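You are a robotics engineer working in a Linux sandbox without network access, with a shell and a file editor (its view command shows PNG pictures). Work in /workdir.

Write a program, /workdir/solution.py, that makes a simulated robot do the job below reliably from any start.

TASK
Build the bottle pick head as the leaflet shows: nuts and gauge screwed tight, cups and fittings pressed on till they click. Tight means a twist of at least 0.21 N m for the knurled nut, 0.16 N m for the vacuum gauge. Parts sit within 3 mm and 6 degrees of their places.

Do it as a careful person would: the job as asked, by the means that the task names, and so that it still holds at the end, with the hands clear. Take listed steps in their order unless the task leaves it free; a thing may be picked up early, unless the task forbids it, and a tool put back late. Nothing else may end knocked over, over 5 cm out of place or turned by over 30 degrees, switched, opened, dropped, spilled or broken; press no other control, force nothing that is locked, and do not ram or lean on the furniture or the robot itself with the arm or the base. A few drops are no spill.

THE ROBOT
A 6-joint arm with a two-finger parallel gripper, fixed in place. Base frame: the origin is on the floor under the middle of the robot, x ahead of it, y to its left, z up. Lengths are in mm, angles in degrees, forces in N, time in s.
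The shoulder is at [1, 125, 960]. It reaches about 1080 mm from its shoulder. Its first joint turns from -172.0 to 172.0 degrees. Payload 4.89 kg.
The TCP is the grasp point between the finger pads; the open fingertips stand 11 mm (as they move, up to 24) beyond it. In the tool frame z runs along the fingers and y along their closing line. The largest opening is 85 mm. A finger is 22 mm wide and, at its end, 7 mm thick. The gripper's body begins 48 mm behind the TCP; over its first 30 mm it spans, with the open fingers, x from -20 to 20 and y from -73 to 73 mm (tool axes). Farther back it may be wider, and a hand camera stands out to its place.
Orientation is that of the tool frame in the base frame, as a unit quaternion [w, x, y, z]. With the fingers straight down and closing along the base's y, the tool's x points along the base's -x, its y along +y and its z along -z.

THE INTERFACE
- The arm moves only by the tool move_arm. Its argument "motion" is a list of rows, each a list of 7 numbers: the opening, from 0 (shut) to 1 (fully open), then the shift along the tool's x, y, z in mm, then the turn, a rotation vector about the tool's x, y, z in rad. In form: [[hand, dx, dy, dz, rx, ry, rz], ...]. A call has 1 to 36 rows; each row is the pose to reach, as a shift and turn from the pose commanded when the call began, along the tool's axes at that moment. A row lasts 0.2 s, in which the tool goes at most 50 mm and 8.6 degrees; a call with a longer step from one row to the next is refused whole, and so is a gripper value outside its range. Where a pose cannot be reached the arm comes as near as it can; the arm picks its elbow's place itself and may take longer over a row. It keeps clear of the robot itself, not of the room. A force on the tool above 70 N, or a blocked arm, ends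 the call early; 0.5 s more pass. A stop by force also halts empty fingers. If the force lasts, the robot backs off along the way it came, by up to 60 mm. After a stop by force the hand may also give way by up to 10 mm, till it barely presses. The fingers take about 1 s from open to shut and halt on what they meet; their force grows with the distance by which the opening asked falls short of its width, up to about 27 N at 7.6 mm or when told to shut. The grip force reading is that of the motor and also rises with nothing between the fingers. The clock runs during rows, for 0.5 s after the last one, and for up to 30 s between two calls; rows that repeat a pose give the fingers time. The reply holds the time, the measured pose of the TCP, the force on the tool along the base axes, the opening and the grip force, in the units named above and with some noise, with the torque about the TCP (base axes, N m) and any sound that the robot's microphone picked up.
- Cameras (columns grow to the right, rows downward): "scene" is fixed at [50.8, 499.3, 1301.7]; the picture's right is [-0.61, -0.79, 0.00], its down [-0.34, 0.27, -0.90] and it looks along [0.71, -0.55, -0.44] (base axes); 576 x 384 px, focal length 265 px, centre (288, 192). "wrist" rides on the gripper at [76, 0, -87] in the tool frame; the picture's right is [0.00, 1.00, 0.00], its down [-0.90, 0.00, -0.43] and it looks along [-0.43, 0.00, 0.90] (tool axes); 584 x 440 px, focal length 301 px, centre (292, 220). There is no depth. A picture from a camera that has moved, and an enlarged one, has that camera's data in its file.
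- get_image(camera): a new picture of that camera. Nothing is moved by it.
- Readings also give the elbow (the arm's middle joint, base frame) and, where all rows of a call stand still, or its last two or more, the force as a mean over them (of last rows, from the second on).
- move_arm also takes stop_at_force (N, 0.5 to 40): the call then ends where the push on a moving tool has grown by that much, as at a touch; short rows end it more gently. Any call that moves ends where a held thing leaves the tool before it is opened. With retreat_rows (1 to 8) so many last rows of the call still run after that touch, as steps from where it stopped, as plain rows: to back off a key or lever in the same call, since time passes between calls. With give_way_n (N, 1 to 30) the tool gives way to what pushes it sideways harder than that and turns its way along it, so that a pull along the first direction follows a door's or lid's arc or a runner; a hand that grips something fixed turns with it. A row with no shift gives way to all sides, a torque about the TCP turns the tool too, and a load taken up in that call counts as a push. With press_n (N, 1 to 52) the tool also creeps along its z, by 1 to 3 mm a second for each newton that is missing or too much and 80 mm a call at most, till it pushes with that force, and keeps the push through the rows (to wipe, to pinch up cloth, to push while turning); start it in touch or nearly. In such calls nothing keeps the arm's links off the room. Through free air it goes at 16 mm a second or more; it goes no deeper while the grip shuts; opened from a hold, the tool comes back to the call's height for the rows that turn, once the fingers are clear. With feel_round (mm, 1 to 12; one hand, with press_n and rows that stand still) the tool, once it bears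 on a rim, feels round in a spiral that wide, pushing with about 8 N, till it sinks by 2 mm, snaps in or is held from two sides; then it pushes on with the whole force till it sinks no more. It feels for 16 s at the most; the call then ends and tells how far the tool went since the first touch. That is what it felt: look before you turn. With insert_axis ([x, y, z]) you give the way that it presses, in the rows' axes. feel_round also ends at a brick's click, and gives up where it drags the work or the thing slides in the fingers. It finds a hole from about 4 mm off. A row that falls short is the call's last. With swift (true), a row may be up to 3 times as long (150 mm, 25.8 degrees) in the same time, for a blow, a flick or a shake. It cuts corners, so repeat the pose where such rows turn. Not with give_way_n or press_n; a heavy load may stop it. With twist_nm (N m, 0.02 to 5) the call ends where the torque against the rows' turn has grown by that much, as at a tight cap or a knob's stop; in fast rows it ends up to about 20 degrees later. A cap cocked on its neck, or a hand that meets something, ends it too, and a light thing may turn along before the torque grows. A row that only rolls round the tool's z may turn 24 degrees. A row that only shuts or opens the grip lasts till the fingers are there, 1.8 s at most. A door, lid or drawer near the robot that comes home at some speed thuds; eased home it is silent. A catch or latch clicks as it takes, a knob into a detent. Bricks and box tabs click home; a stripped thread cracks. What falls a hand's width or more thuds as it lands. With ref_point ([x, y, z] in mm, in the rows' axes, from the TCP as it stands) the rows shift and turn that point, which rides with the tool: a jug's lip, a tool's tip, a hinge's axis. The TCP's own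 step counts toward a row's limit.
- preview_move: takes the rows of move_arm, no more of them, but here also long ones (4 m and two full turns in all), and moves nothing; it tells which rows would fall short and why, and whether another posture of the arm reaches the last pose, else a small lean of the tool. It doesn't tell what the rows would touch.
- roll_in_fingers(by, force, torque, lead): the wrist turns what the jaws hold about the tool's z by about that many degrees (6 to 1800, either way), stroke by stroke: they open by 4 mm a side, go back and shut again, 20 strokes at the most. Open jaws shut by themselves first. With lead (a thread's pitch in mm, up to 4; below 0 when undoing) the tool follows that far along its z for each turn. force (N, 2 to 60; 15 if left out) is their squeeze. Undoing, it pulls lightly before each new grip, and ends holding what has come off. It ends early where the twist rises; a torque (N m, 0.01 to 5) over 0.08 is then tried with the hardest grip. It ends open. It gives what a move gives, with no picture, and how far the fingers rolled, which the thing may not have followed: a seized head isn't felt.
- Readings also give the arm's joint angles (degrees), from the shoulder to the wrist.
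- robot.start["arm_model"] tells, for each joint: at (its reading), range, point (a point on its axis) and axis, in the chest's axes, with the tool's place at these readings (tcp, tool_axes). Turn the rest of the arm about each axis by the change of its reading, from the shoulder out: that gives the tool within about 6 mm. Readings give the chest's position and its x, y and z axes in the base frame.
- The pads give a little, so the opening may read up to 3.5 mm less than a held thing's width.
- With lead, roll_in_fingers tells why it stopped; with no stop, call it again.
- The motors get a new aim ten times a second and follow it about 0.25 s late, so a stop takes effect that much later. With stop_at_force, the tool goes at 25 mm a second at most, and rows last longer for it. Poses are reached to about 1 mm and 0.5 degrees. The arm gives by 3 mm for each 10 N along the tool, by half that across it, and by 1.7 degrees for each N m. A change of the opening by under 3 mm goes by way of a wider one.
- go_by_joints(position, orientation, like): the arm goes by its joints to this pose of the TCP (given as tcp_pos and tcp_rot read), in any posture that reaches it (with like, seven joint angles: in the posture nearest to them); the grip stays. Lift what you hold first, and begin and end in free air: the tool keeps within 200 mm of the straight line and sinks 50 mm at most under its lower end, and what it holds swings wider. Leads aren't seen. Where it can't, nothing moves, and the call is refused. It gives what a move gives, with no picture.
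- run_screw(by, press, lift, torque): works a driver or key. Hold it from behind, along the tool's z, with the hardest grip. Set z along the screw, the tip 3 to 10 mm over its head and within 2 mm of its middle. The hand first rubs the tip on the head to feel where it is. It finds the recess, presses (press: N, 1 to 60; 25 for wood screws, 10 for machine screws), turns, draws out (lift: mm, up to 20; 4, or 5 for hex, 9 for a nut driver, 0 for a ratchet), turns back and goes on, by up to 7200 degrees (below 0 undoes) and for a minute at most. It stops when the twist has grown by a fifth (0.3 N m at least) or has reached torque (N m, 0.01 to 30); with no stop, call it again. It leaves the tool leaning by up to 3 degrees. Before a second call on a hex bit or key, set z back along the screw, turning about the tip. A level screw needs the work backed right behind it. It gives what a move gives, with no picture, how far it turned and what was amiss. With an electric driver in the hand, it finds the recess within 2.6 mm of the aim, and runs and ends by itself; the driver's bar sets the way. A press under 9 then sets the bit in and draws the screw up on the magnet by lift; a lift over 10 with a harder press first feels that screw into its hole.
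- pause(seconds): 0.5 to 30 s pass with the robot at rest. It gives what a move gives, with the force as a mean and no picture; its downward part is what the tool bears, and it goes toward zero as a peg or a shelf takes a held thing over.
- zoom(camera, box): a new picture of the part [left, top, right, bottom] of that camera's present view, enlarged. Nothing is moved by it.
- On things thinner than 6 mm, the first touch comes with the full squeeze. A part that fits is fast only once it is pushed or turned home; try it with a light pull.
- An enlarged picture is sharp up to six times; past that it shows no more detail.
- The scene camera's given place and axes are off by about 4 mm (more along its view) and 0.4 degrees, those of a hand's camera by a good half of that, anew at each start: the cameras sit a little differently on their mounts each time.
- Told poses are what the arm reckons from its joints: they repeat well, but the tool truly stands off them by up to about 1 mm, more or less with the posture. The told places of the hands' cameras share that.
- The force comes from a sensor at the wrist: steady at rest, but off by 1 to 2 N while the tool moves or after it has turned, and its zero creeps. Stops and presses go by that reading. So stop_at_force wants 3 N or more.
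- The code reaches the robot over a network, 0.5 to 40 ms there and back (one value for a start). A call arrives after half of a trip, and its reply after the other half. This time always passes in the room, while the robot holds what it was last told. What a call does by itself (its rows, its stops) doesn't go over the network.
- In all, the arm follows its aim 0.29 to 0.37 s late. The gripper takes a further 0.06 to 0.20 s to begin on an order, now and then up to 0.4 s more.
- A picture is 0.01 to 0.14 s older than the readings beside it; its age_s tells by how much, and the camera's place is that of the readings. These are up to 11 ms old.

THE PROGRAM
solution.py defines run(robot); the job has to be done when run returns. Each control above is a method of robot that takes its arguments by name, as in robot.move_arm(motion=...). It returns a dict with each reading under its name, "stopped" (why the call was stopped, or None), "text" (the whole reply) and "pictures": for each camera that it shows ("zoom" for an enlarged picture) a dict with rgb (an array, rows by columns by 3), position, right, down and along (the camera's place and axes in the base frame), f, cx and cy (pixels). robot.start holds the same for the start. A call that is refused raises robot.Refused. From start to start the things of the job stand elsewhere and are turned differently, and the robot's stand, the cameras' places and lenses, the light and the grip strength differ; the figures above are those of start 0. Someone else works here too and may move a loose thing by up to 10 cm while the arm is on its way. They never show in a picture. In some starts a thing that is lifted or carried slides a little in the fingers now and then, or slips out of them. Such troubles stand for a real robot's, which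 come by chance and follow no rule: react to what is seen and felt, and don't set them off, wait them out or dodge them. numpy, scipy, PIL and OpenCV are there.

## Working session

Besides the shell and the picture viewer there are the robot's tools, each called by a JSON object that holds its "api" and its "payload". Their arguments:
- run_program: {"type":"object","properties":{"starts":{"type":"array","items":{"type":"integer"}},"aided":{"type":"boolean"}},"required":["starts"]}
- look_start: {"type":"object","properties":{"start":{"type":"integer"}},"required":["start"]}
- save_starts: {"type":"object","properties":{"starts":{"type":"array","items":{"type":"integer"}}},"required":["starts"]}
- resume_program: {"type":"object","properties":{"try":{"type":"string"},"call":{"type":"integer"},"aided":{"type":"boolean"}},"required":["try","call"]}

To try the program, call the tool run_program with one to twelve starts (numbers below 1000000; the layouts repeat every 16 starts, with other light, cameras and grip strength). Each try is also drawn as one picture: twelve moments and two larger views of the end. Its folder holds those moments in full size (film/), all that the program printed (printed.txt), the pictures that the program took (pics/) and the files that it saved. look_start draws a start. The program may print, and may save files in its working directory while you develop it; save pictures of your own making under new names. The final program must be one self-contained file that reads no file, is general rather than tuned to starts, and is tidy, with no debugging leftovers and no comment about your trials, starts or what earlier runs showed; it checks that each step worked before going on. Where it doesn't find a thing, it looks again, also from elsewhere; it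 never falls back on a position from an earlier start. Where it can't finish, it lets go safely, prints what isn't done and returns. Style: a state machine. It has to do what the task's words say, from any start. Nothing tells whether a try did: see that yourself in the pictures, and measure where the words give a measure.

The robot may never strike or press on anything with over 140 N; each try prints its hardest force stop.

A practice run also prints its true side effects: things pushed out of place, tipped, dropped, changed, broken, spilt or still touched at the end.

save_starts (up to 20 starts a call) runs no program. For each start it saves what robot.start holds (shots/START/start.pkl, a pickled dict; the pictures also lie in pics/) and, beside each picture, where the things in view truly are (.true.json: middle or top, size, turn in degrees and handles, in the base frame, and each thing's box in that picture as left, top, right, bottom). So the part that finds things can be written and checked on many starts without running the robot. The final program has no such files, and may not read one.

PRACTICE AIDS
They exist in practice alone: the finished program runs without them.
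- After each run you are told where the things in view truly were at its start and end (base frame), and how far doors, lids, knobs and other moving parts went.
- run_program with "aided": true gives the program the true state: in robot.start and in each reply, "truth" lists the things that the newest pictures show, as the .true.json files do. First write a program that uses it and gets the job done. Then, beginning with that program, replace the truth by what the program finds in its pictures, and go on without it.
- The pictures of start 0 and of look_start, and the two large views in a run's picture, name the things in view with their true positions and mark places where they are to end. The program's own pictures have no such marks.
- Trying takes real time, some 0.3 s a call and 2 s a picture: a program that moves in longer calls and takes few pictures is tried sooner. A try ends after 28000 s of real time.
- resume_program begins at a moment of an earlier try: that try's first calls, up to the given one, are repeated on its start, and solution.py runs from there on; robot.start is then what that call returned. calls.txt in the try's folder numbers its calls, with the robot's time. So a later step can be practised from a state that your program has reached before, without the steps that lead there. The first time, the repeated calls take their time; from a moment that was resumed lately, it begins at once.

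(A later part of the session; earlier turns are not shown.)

View /workdir/tmp/m.png

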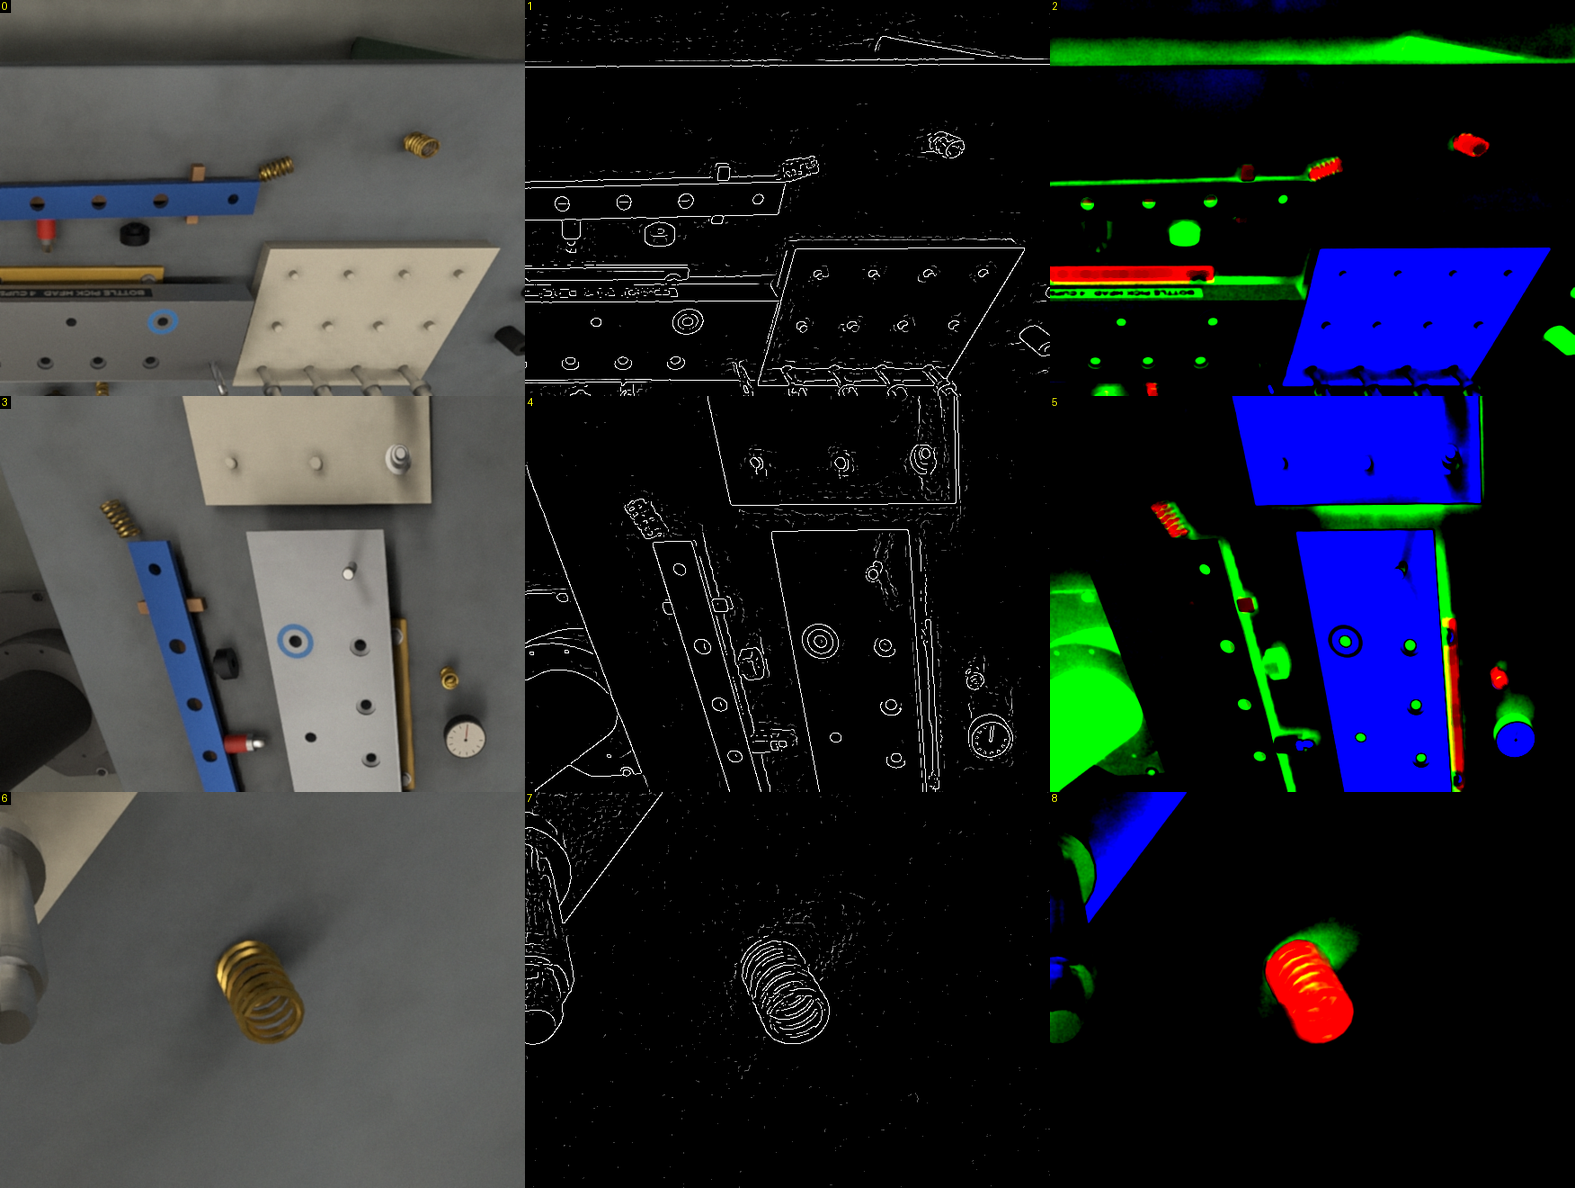

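```bash
cd /workdir && ls -la . src dev tmp | head -120
```

```text
.:
total 68
drwxr-xr-x 10 agent agent  4096 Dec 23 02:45 .
drwxr-xr-x 22 root  root   4096 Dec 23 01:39 ..
drwxr-xr-x  2 agent agent  4096 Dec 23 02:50 dev
drwxr-xr-x  2 agent agent  4096 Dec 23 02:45 old
drwxr-xr-x  2 agent agent  4096 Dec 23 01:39 pics
drwxr-xr-x 34 agent agent  4096 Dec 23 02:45 runs
drwxr-xr-x 22 agent agent  4096 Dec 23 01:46 shots
-rw-r--r--  1 agent agent 16600 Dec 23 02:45 solution.py
drwxr-xr-x  2 agent agent  4096 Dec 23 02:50 src
drwxr-xr-x  3 agent agent  4096 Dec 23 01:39 start0
drwxr-xr-x  2 agent agent  4096 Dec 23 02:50 tmp

dev:
total 116
drwxr-xr-x  2 agent agent 4096 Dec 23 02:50 .
drwxr-xr-x 10 agent agent 4096 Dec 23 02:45 ..
-rw-r--r--  1 agent agent 5075 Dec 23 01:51 base.py
-rw-r--r--  1 agent agent 2000 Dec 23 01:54 cal1.py
-rw-r--r--  1 agent agent 1507 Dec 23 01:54 cal2.py
-rw-r--r--  1 agent agent 1643 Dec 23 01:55 cal3.py
-rw-r--r--  1 agent agent 8517 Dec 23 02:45 data1.py
-rw-r--r--  1 agent agent 1416 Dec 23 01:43 ex1.py
-rw-r--r--  1 agent agent 1371 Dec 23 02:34 ex10.py
-rw-r--r--  1 agent agent 1587 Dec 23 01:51 ex2.py
-rw-r--r--  1 agent agent 1766 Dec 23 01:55 ex3.py
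-rw-r--r--  1 agent agent 1120 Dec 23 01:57 ex4.py
-rw-r--r--  1 agent agent 1548 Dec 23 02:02 ex5.py
-rw-r--r--  1 agent agent 1691 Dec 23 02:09 ex6.py
-rw-r--r--  1 agent agent 1647 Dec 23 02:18 ex7.py
-rw-r--r--  1 agent agent  726 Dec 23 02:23 ex8.py
-rw-r--r--  1 agent agent 1469 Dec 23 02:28 ex9.py
-rw-r--r--  1 agent agent 1491 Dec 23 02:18 lib.py
-rw-r--r--  1 agent agent 1076 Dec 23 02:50 lib2.py
-rw-r--r--  1 agent agent 3827 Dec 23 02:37 mech_head.py
-rw-r--r--  1 agent agent  846 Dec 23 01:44 mont.py
-rw-r--r--  1 agent agent 1238 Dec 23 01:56 plane.py
-rw-r--r--  1 agent agent 1097 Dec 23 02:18 res_head.py
-rw-r--r--  1 agent agent  287 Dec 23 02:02 showpics.py
-rw-r--r--  1 agent agent  947 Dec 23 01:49 sv.py
-rw-r--r--  1 agent agent 1124 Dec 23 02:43 truths.py

src:
total 48
drwxr-xr-x  2 agent agent  4096 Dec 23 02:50 .
drwxr-xr-x 10 agent agent  4096 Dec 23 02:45 ..
-rw-r--r--  1 agent agent  8083 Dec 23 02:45 a_core.py
-rw-r--r--  1 agent agent 12751 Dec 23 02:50 b_shapes.py
-rw-r--r--  1 agent agent 14000 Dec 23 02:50 c_vision.py

tmp:
total 12684
drwxr-xr-x  2 agent agent    4096 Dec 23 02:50 .
drwxr-xr-x 10 agent agent    4096 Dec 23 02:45 ..
-rw-r--r--  1 agent agent  428134 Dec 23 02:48 a.png
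-rw-r--r--  1 agent agent  380146 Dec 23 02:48 b.png
-rw-r--r--  1 agent agent 1190025 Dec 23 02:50 m.png
-rw-r--r--  1 agent agent 1419562 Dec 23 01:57 m2.png
-rw-r--r--  1 agent agent     863 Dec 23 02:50 ring.py
-rw-r--r--  1 agent agent 2395884 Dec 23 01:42 scenes0.png
-rw-r--r--  1 agent agent 2246247 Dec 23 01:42 scenes1.png
-rw-r--r--  1 agent agent 2360436 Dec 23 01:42 scenes2.png
-rw-r--r--  1 agent agent 2474873 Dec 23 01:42 scenes3.png
-rw-r--r--  1 agent agent    1056 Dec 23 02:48 t1.py
-rw-r--r--  1 agent agent     966 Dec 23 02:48 t2.py
-rw-r--r--  1 agent agent    1979 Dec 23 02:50 t3.py
-rw-r--r--  1 agent agent     404 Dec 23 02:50 t4.py
-rw-r--r--  1 agent agent   45821 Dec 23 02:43 truths.pkl
```

```bash
cd /workdir && cat src/a_core.py src/b_shapes.py
```

```text
"""Builds the bottle pick head as its leaflet shows.

Lengths are in mm and angles in degrees.  The job is a state machine (class
Job, at the end).  The sections before it hold the geometry, the arm, the
shapes of the things, the vision, the planner and the hand's skills.
"""
import itertools
from dataclasses import dataclass, field
from functools import cached_property, lru_cache

import cv2
import numpy as np
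from scipy.ndimage import gaussian_filter1d, maximum_filter1d
from scipy.optimize import least_squares
from scipy.spatial.transform import Rotation


class Trouble(Exception):
    """A step did not go as planned."""


class Dropped(Trouble):
    """The held thing has left the fingers."""


# ---------------------------------------------------------------- geometry

X, Y, Z = np.eye(3)
DOWN = np.diag([-1.0, 1.0, -1.0])


def vec(*values):
    return np.array(values, float)


def norm(v):
    return np.sqrt(dot(v, v))


def dot(a, b):
    return np.einsum("...i,...i", a, b)


def unit(v):
    return v / np.maximum(norm(v), 1e-9)[..., None]


def level(v):
    return v * vec(1, 1, 0)


def angle(a, b):
    return np.degrees(np.arccos(np.clip(dot(unit(a), unit(b)), -1, 1)))


def heading(v):
    return np.degrees(np.arctan2(v[1], v[0]))


def direction(yaw, tilt=90.0):
    """Unit vectors that lean from the vertical by tilt toward the heading yaw."""
    yaw, tilt = np.radians(np.broadcast_arrays(yaw, tilt))
    return np.stack([np.sin(tilt) * np.cos(yaw), np.sin(tilt) * np.sin(yaw), np.cos(tilt)], -1)


def circle(count):
    return level(direction(np.arange(count) * 360 / count))


def turn(axis, degrees):
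    return cv2.Rodrigues(unit(axis) * np.radians(degrees))[0]


def swing(a, b):
    """The shortest rotation that takes direction a to direction b."""
    normal = np.cross(a, b)
    return turn(normal if norm(normal) > 1e-8 else np.cross(a, vec(0.6, 0.8, 0)), angle(a, b))


def lattice(*ranges):
    return np.stack(np.meshgrid(*ranges, indexing="ij"), -1).astype(float)


@dataclass
class Pose:
    p: np.ndarray
    R: np.ndarray = field(default_factory=lambda: np.eye(3))

    @property
    def axis(self):
        return self.R[:, 2]

    @property
    def inverse(self):
        return Pose(-self.p @ self.R, self.R.T)

    def __matmul__(self, other):
        return Pose(self.out(other.p), self.R @ other.R)

    def out(self, local):
        return self.p + np.asarray(local, float) @ self.R.T

    def into(self, point):
        return (np.asarray(point, float) - self.p) @ self.R

    def at(self, *local):
        return Pose(self.out(local), self.R)

    def shifted(self, shift):
        return Pose(self.p + shift, self.R)

    def turned(self, rotation, about):
        return Pose(about + rotation @ (self.p - about), rotation @ self.R)

    def rotvec_to(self, other):
        return Rotation.from_matrix(self.R.T @ other.R).as_rotvec()

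    def toward(self, other, share):
        return Pose(self.p + share * (other.p - self.p), self.R @ cv2.Rodrigues(share * self.rotvec_to(other))[0])

    def steps_to(self, other, step, turn_step=7.5):
        """Evenly spaced poses after this one, up to and with the other."""
        count = int(max(norm(other.p - self.p) / step, np.degrees(norm(self.rotvec_to(other))) / turn_step)) + 1
        return [self.toward(other, k / count) for k in range(1, count + 1)]


# --------------------------------------------------------------------- arm

UPPER_ARM, FOREARM, SIDE_OFFSET, WRIST_LINK, TOOL_LENGTH = 425.0, 392.0, 134.0, 100.0, 242.2
FULL_OPENING = 85.0
CAMERA = Pose(vec(76.0, 0, -87.15), turn(Y, -25.486) @ turn(Z, 90))


def fingertip(opening):
    """How far the fingertips stand beyond the TCP."""
    return np.sqrt(57.2 ** 2 - (opening / 2 - 5) ** 2) - 32.6


def tool_axes(yaw, along=-Z):
    """Fingers pointing along a direction, with the camera looking toward the heading yaw."""
    return swing(-Z, along) @ turn(Z, yaw) @ DOWN


class Arm:
    """Moves the tool to poses in the base frame and keeps the last readings.

    Rows count from the commanded pose, which is not told and differs a little
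    from the measured one, as the joints stick; aim is the estimate of it.
    """

    def __init__(self, robot):
        self.robot = robot
        model = robot.start["arm_model"]
        self.base = np.add(robot.start["chest position"], model["point"][0])
        self.limits = np.delete(np.array(model["range"], float), 2, 0)
        self.reply = robot.start
        self.bias = np.zeros(3)
        self.aim, self.doubt = self.pose, 1.0
        self.opening = min(self.width, FULL_OPENING)

    @property
    def pose(self):
        w, x, y, z = self.reply["tcp_rot"]
        return Pose(self.bias + self.reply["tcp_pos"], Rotation.from_quat([x, y, z, w]).as_matrix())

    @property
    def width(self):
        return self.reply["grip_width"]

    def solve(self, pose):
        """Joint angles for a pose (elbow up), and the chain of points from the elbow to the wrist."""
        x, y, z = pose.R.T
        wrist = pose.p - TOOL_LENGTH * z - self.base
        q1 = np.arctan2(wrist[1], wrist[0]) - np.arcsin(min(1, SIDE_OFFSET / norm(wrist[:2])))
        ahead, left = vec(np.cos(q1), np.sin(q1), 0), vec(-np.sin(q1), np.cos(q1), 0)
        link = unit((z @ ahead) * Z - z[2] * ahead)
        fore = wrist - WRIST_LINK * link
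        r, h = fore @ ahead, fore[2]
        q3 = np.arccos(min(1, (r * r + h * h - UPPER_ARM ** 2 - FOREARM ** 2) / (2 * UPPER_ARM * FOREARM)))
        q2 = np.arctan2(r, h) - np.arctan2(FOREARM * np.sin(q3), UPPER_ARM + FOREARM * np.cos(q3))
        q4 = q2 + q3 + np.arctan2(link[2], link @ ahead)
        joints = np.degrees([q1, q2, q3, q4, np.arccos(z @ left), np.arctan2(link @ y, -link @ x)])
        elbow = UPPER_ARM * (np.sin(q2) * ahead + np.cos(q2) * Z)
        return joints, self.base + np.array([elbow, fore - 127 * left, fore, wrist])

    def reaches(self, pose, spare=12.0):
        joints, chain = self.solve(pose)
        return bool(np.all(joints > self.limits[:, 0] + spare) and np.all(joints < self.limits[:, 1] - spare)
                    and abs(joints[4] - 90) < 80 - spare and norm(level(chain[2] - self.base)) > 200 + 3 * spare)

    def yaw_of(self, pose):
        """The yaw of tool_axes, counted so that the last joint does not pass its ends between two of them."""
        yaw = heading(swing(pose.axis, -Z) @ -pose.R[:, 0])
        joints = self.solve(pose)[0]
        return yaw + 360 * round((joints[0] - joints[5] - yaw) / 360)

    def take(self, reply, aim=None):
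        """Keeps a reply and weighs the measured pose against the one aimed at."""
        self.reply = reply
        now = self.pose
        if aim is None or reply["stopped"] or norm(aim.p - now.p) > 3 or norm(aim.rotvec_to(now)) > 0.02:
            self.aim, self.doubt = now, 1.0
        else:
            grown = self.doubt + 0.1 + (norm(aim.p - self.aim.p) / 150) ** 2
            self.doubt = grown / (grown + 1)
            self.aim = Pose(aim.toward(now, self.doubt).p, aim.toward(now, 0.4).R)
        return reply

    def follow(self, poses, **options):
        """One row for each pose, in as many calls as that takes; ends early if a call is stopped."""
        for first in range(0, len(poses), 36):
            chunk, aim = poses[first:first + 36], self.aim
            rows = np.array([[self.opening / FULL_OPENING, *aim.into(q.p), *aim.rotvec_to(q)] for q in chunk])
            reply = self.robot.move_arm(motion=rows.tolist(), **options)
            self.take(reply, None if "press_n" in options else chunk[-1])
            if reply["stopped"] or norm(self.aim.p - chunk[-1].p) > 4 or norm(self.aim.rotvec_to(chunk[-1])) > 0.015:
                break
        return self.reply

    def move(self, *goals, step=40.0, settle=2, **options):
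        legs = zip((self.aim,) + goals, goals)
        return self.follow([q for a, b in legs for q in a.steps_to(b, step)] + [goals[-1]] * settle, **options)

    def grip(self, opening):
        self.opening = float(opening)
        return self.follow([self.aim] * 2)


# ------------------------------------------------------------------ solids

@dataclass
class Solid:
    """A box, or a cylinder round its third axis."""
    pose: Pose
    half: np.ndarray
    round: bool = False

    def skin(self, spacing):
        """Points all over the surface."""
        ticks = [np.linspace(-1, 1, int(2 * h / spacing) + 2) for h in self.half]
        points = lattice(*ticks).reshape(-1, 3)
        points = points[abs(points).max(1) > 0.999]
        if self.round:
            points[:, :2] = unit(points[:, :2]) * abs(points[:, :2]).max(1, keepdims=True)
        return self.pose.out(points * self.half)


def box(frame, *spans):
    low, high = np.sort(np.array(spans, float)).T
    return Solid(frame.at(*(low + high) / 2), (high - low) / 2)


def post(frame, radius, low, high):
    return Solid(frame.at(0, 0, (low + high) / 2), vec(radius, radius, (high - low) / 2), True)


class Solids:
    """Several solids, packed to give many distances at once."""

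    def __init__(self, solids):
        self.solids = list(solids)
        self.axes = np.array([s.pose.R for s in self.solids], np.float32)
        self.offsets = np.array([[s.pose.p @ s.pose.R] for s in self.solids], np.float32)
        self.halves = np.array([[s.half] for s in self.solids], np.float32)
        self.round = np.array([s.round for s in self.solids])

    def distances(self, points):
        """Signed distances, one row for each solid."""
        local = abs(np.reshape(points, (-1, 3)).astype(np.float32) @ self.axes - self.offsets)
        local[self.round, :, 0] = norm(local[self.round, :, :2])
        local[self.round, :, 1] = 0
        x, y, z = beyond = np.moveaxis(local - self.halves, -1, 0)
        return np.sqrt(np.square(np.maximum(beyond, 0)).sum(0)) + np.minimum(np.maximum(np.maximum(x, y), z), 0)

    def gap(self, points):
        """Signed distance of each point from the nearest solid."""
        return self.distances(points).min(0).reshape(np.shape(points)[:-1])

    def near(self, points, reach):
        far = self.distances(points).min(1)
        return Solids(s for s, d in zip(self.solids, far) if d <= max(reach, far.min()))


@lru_cache(None)
def gripper(opening):
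    """The solids of the gripper in the tool frame; the last one is the camera."""
    tool, tip, inner = Pose(np.zeros(3)), fingertip(opening), opening / 2
    solids = []
    for side in (tool, Pose(tool.p, turn(Z, 180))):
        finger = side.at(0, inner, tip)
        solids += [box(finger, (-11, 11), (0, 7.5), (-38, 0)), box(finger, (-7.5, 7.5), (7, 14.5), (-40, -7)),
                   box(finger, (-13.5, 13.5), (2, 22), (-54, -39)), box(finger, (-13.5, 13.5), (16, 32), (-57, -45))]
        hinge = vec(0, 62 + opening / 17, -69 - opening / 4.25)
        for a, b, half_width in ((vec(0, inner + 26, tip - 51), hinge, 7), (vec(0, 30, -88), hinge, 7),
                                 (vec(0, inner + 8, tip - 46), vec(0, 13, -78), 18)):
            link = side @ Pose((a + b) / 2, swing(Z, a - b))
            solids.append(Solid(link, vec(half_width, 6, norm(a - b) / 2 + 5)))
    return solids + [box(tool, (-20, 20), (-20, 20), (-80, -48)), box(tool, (-32, 32), (-42, 42), (-102, -76)),
                     post(tool, 40, -150, -102), box(tool, (-56, -30), (-13, 13), (-120, -84)),
                     box(tool, (40, 98), (-14, 14), (-117, -82))]


@lru_cache(None)
def gripper_skin(opening, spacing):
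    return np.vstack([s.skin(spacing if s.pose.p[2] > -15 else 1.7 * spacing) for s in gripper(opening)])


# ------------------------------------------------------------------ things

OUTLINE_POINTS = 96


def spread(*arrays):
    """OUTLINE_POINTS evenly chosen rows of each array."""
    return [a[np.linspace(0, len(a) - 1, OUTLINE_POINTS).round().astype(int)] for a in arrays]


@dataclass(eq=False)
class Turned:
    """A kind of part that is round about its axis; its pose is that of its middle, upright as when fitted."""
    name: str
    count: int
    colour: str
    profile: list     # (radius, height) round the half section
    coloured: tuple   # heights between which it shows its colour
    zone: tuple       # heights between which the pads may hold it
    width: float      # its width there
    rests: tuple      # tilts at which it lies still on a table
    reversible: bool = False

    @cached_property
    def height(self):
        return max(z for _, z in self.profile)

    @cached_property
    def section(self):
        return np.array(self.profile, float) - [0, self.height / 2]

    @cached_property
    def size(self):
        return norm(self.section).max()

    def solids(self, pose):
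        walls = zip(self.section, self.section[1:])
        return [post(pose, max(a[0], b[0]), a[1], b[1]) for a, b in walls if b[1] > a[1]]

    @cached_property
    def skin(self):
        walls = zip(self.section, self.section[1:])
        rings = np.vstack([np.linspace(a, b, int(norm(b - a) / 7) + 2) for a, b in walls if b[1] > a[1]])
        return np.vstack([r * circle(16) + z * Z for r, z in np.unique(rings, axis=0)])

    def first_hits(self, points, sight, steps):
        """The height at which each ray, followed through the steps along sight, first meets the part."""
        plan = np.zeros((2000, 500), np.uint8)
        cv2.fillPoly(plan, [np.round(self.section * 20 + [0, 1000]).astype(np.int32)], 1)
        trail = points[:, None] + steps[:, None] * sight
        rows, columns = np.clip(trail[..., 2] * 20 + 1000, 0, 1999), np.clip(norm(trail[..., :2]) * 20, 0, 499)
        inside = cv2.erode(plan, np.ones((5, 5)))[rows.astype(int), columns.astype(int)] > 0
        return np.where(inside.any(1), trail[np.arange(len(points)), inside.argmax(1), 2] + self.height / 2, np.nan)

    @lru_cache(None)
    def aspect(self, slope):
        """Edges as seen from an angle to the axis: points, directions, and points inside and outside."""
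        sight, points, tangents = direction(0, np.clip(slope, 1, 179)), [], []
        for a, b in zip(self.section, np.roll(self.section, -1, 0)):
            spokes, normal = circle(int(7 * a[0]) + 1), unit(b - a)[::-1] * [1, -1]
            if a[0] > 0:
                points.append(a[0] * spokes + a[1] * Z)
                tangents.append(np.cross(Z, spokes))
            if normal[0] * sight[0] > abs(normal[1] * sight[2]):
                yaw = np.degrees(np.arccos(-normal[1] * sight[2] / (normal[0] * sight[0])))
                for spoke in direction([yaw, -yaw]):
                    points.append(np.linspace(a, b, int(1.6 * norm(b - a)) + 2)[1:-1] @ [spoke, Z])
                    tangents.append(np.tile(unit(b - a) @ [spoke, Z], (len(points[-1]), 1)))
        points, tangents = np.vstack(points), np.vstack(tangents)
        shown = np.isnan(self.first_hits(points, sight, np.arange(0.5, 60, 0.5)))
        points, tangents = points[shown], tangents[shown]
        beside = points + vec(1.3, -1.3)[:, None, None] * unit(np.cross(tangents, sight))
        hits = self.first_hits(beside.reshape(-1, 3), sight, np.arange(60, -60, -0.5)).reshape(2, -1)
        painted = (hits >= self.coloured[0]) & (hits <= self.coloured[1])
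        used = np.isnan(hits).any(0) | (self.colour != "gold")
        inner = beside[painted if painted.any() else ~np.isnan(hits)]
        return np.array(spread(points[used], tangents[used], inner, beside[np.isnan(hits)]), np.float32)

    def outline(self, places, axes, stride):
        """For poses in a camera's frame, the aspects in that camera's axes."""
        axis, sight = axes[:, :, 2], unit(-places)
        side = unit(np.cross(axis, sight + 1e-5))
        slopes, index = np.unique(np.round(angle(axis, sight) / 6).astype(int) * 6, return_inverse=True)
        aspects = np.array([self.aspect(slope)[:, ::stride] for slope in slopes.tolist()])
        return aspects[index] @ np.stack([np.cross(side, axis), side, axis], 1).astype(np.float32)[:, None]


@dataclass(eq=False)
class Plate:
    """A kind of flat thing; its pose is that of its middle, with the second axis along its length."""
    name: str
    colour: str
    half: np.ndarray
    holes: list = ()   # (u, v, radius)
    pins: list = ()    # (u, v, radius, height)
    count: int = 1
    reversible: bool = True

    @cached_property
    def height(self):
        return 2 * self.half[2]

    @cached_property
    def width(self):
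        return 2 * self.half[0]

    @cached_property
    def size(self):
        return norm(self.half)

    def solids(self, pose):
        return [Solid(pose, self.half)] + [post(pose.at(u, v, self.half[2]), r, 0, h) for u, v, r, h in self.pins]

    @cached_property
    def skin(self):
        return Solid(Pose(np.zeros(3)), self.half).skin(10)

    @cached_property
    def aspect(self):
        corners = self.half * [[1, 1, 1], [-1, 1, 1], [-1, -1, 1], [1, -1, 1]]
        sides = list(zip(corners, np.roll(corners, -1, 0)))
        points = [np.linspace(a, b, int(2 * norm(b - a) ** 0.5))[1:-1] for a, b in sides]
        tangents = [np.tile(unit(line[1] - line[0]), (len(line), 1)) for line in points]
        rim, inward = np.vstack(points), np.cross(Z, np.vstack(tangents))
        points += [vec(u, v, self.half[2]) + r * circle(12) for u, v, r in self.holes]
        tangents += [np.cross(Z, circle(12))] * len(self.holes)
        return np.array(spread(np.vstack(points), np.vstack(tangents), rim + 4 * inward, rim - 14 * inward), np.float32)

    def outline(self, places, axes, stride):
        return self.aspect[:, ::stride] @ axes.transpose(0, 2, 1).astype(np.float32)[:, None]


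@dataclass(eq=False)
class Thing:
    kind: object
    pose: Pose
    score: float = 0.0

    @property
    def solids(self):
        return self.kind.solids(self.pose)

    @property
    def skin(self):
        return self.pose.out(self.kind.skin)

    @property
    def tilt(self):
        return angle(self.pose.axis, Z)


STEM_PLACES, STUD_PLACES, PORT_SPACING, ROW, TABLE = (78, 26, -26, -78), (140, -140), 170, 50, -52

SLEEVE = Turned("spacer sleeve", 2, "dark", [(4.5, 0), (10, 0), (10, 28), (4.5, 28)],
                (0, 28), (0, 28), 20, (0, 90), True)
SPRING = Turned("coil spring", 4, "gold", [(0, 0), (8, 0), (8, 25), (0, 25)], (0, 25), (0, 25), 16, (0, 90), True)
STEM = Turned("cup stem", 4, "steel",
              [(0, 0), (3.5, 0), (4.75, 1.5), (4.75, 43), (9, 43), (9, 50), (6, 50), (6, 81.5), (5, 83.5),
               (3.8, 83.5), (3.8, 90), (2.3, 92), (0, 92)], (0, 92), (50, 81.5), 12, (90,))
NUT = Turned("knurled nut", 2, "dark", [(4.2, 0), (8, 0), (8, 4), (13.8, 4), (13.8, 14), (4.2, 14)],
             (0, 14), (4, 14), 27.5, (0, 90, 180))
CUP = Turned("suction cup", 4, "red",
             [(4, 0), (7.4, 0), (7.4, 10), (15.6, 14.7), (11.3, 18.5), (15.6, 22.2), (11.2, 25.3), (16.6, 29.5),
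              (2.9, 26)], (0, 30), (14, 29.5), 32.5, (0, 58, 88, 180))
RED_FITTING, BLUE_FITTING = (
    Turned(colour + " air fitting", 1, colour,
           [(0, 0), (3.3, 0), (4.75, 1.5), (4.75, 11), (9, 11), (9, 16.5), (8.4, 16.5), (8.4, 36), (2.9, 36),
            (2.9, 20), (0, 20)], (17, 36), (16.5, 36), 17, (0, 90, 180)) for colour in ("red", "blue"))
GAUGE = Turned("vacuum gauge", 1, "dark",
               [(0, 0), (3.3, 0), (4.75, 1.5), (4.75, 8), (8, 8), (8, 21), (17, 21), (20, 23), (20, 38), (18, 38),
                (0, 38)], (21, 37), (23, 38), 40, (0, 54, 90, 180))
PARTS = (SLEEVE, SPRING, STEM, NUT, CUP, RED_FITTING, BLUE_FITTING, GAUGE)

BAR = Plate("keeper bar", "blue", vec(14, 160, 4),
            [(0, v, 6.5) for v in STEM_PLACES] + [(0, v, 4.5) for v in STUD_PLACES])
STEM_BOARD = Plate("stem board", "white", vec(85, 105, 9), [(60, v, 5.2) for v in STEM_PLACES],
                   [(u, v, 5, 8) for u in (-58, 0) for v in STEM_PLACES])
CUP_BOARD = Plate("cup board", "white", vec(88, 100, 9), [(u, 70, 5.2) for u in (-60, 0, 60)],
                  [(u, v, 4, 8) for u in (-35, 35) for v in (0, -65)])
LEAFLET = Plate("leaflet", "white", vec(148, 210, 1))


def manifold_solids(frame):
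    """The manifold and the table under it; the frame's origin is the gauge port, its second axis points to blue."""
    return ([box(frame, (-400, 600), (-900, 900), (TABLE - 200, TABLE)), box(frame, (-22, 75), (-165, 165), (-30, 0)),
             box(frame, (-34, 86), (-90, 90), (TABLE, TABLE + 8)), post(frame.at(26, 0, 0), 45, TABLE, -30)]
            + [post(frame.at(u, v, 0), 8, TABLE, TABLE + 15) for u in (-22, 74) for v in (-76, 76)]
            + [post(frame.at(ROW, v, 0), 4, 0, 48) for v in STUD_PLACES])


def rest_solids(bar):
    """The wooden rest, from the pose of the bar that lies on it."""
    return [box(bar.at(0, v, 0), (-24, 24), (-5, 5), (-16, -4)) for v in (-105, 105)] + [
        box(bar, (-5, 5), (-105, 105), (-16, -12))]
```

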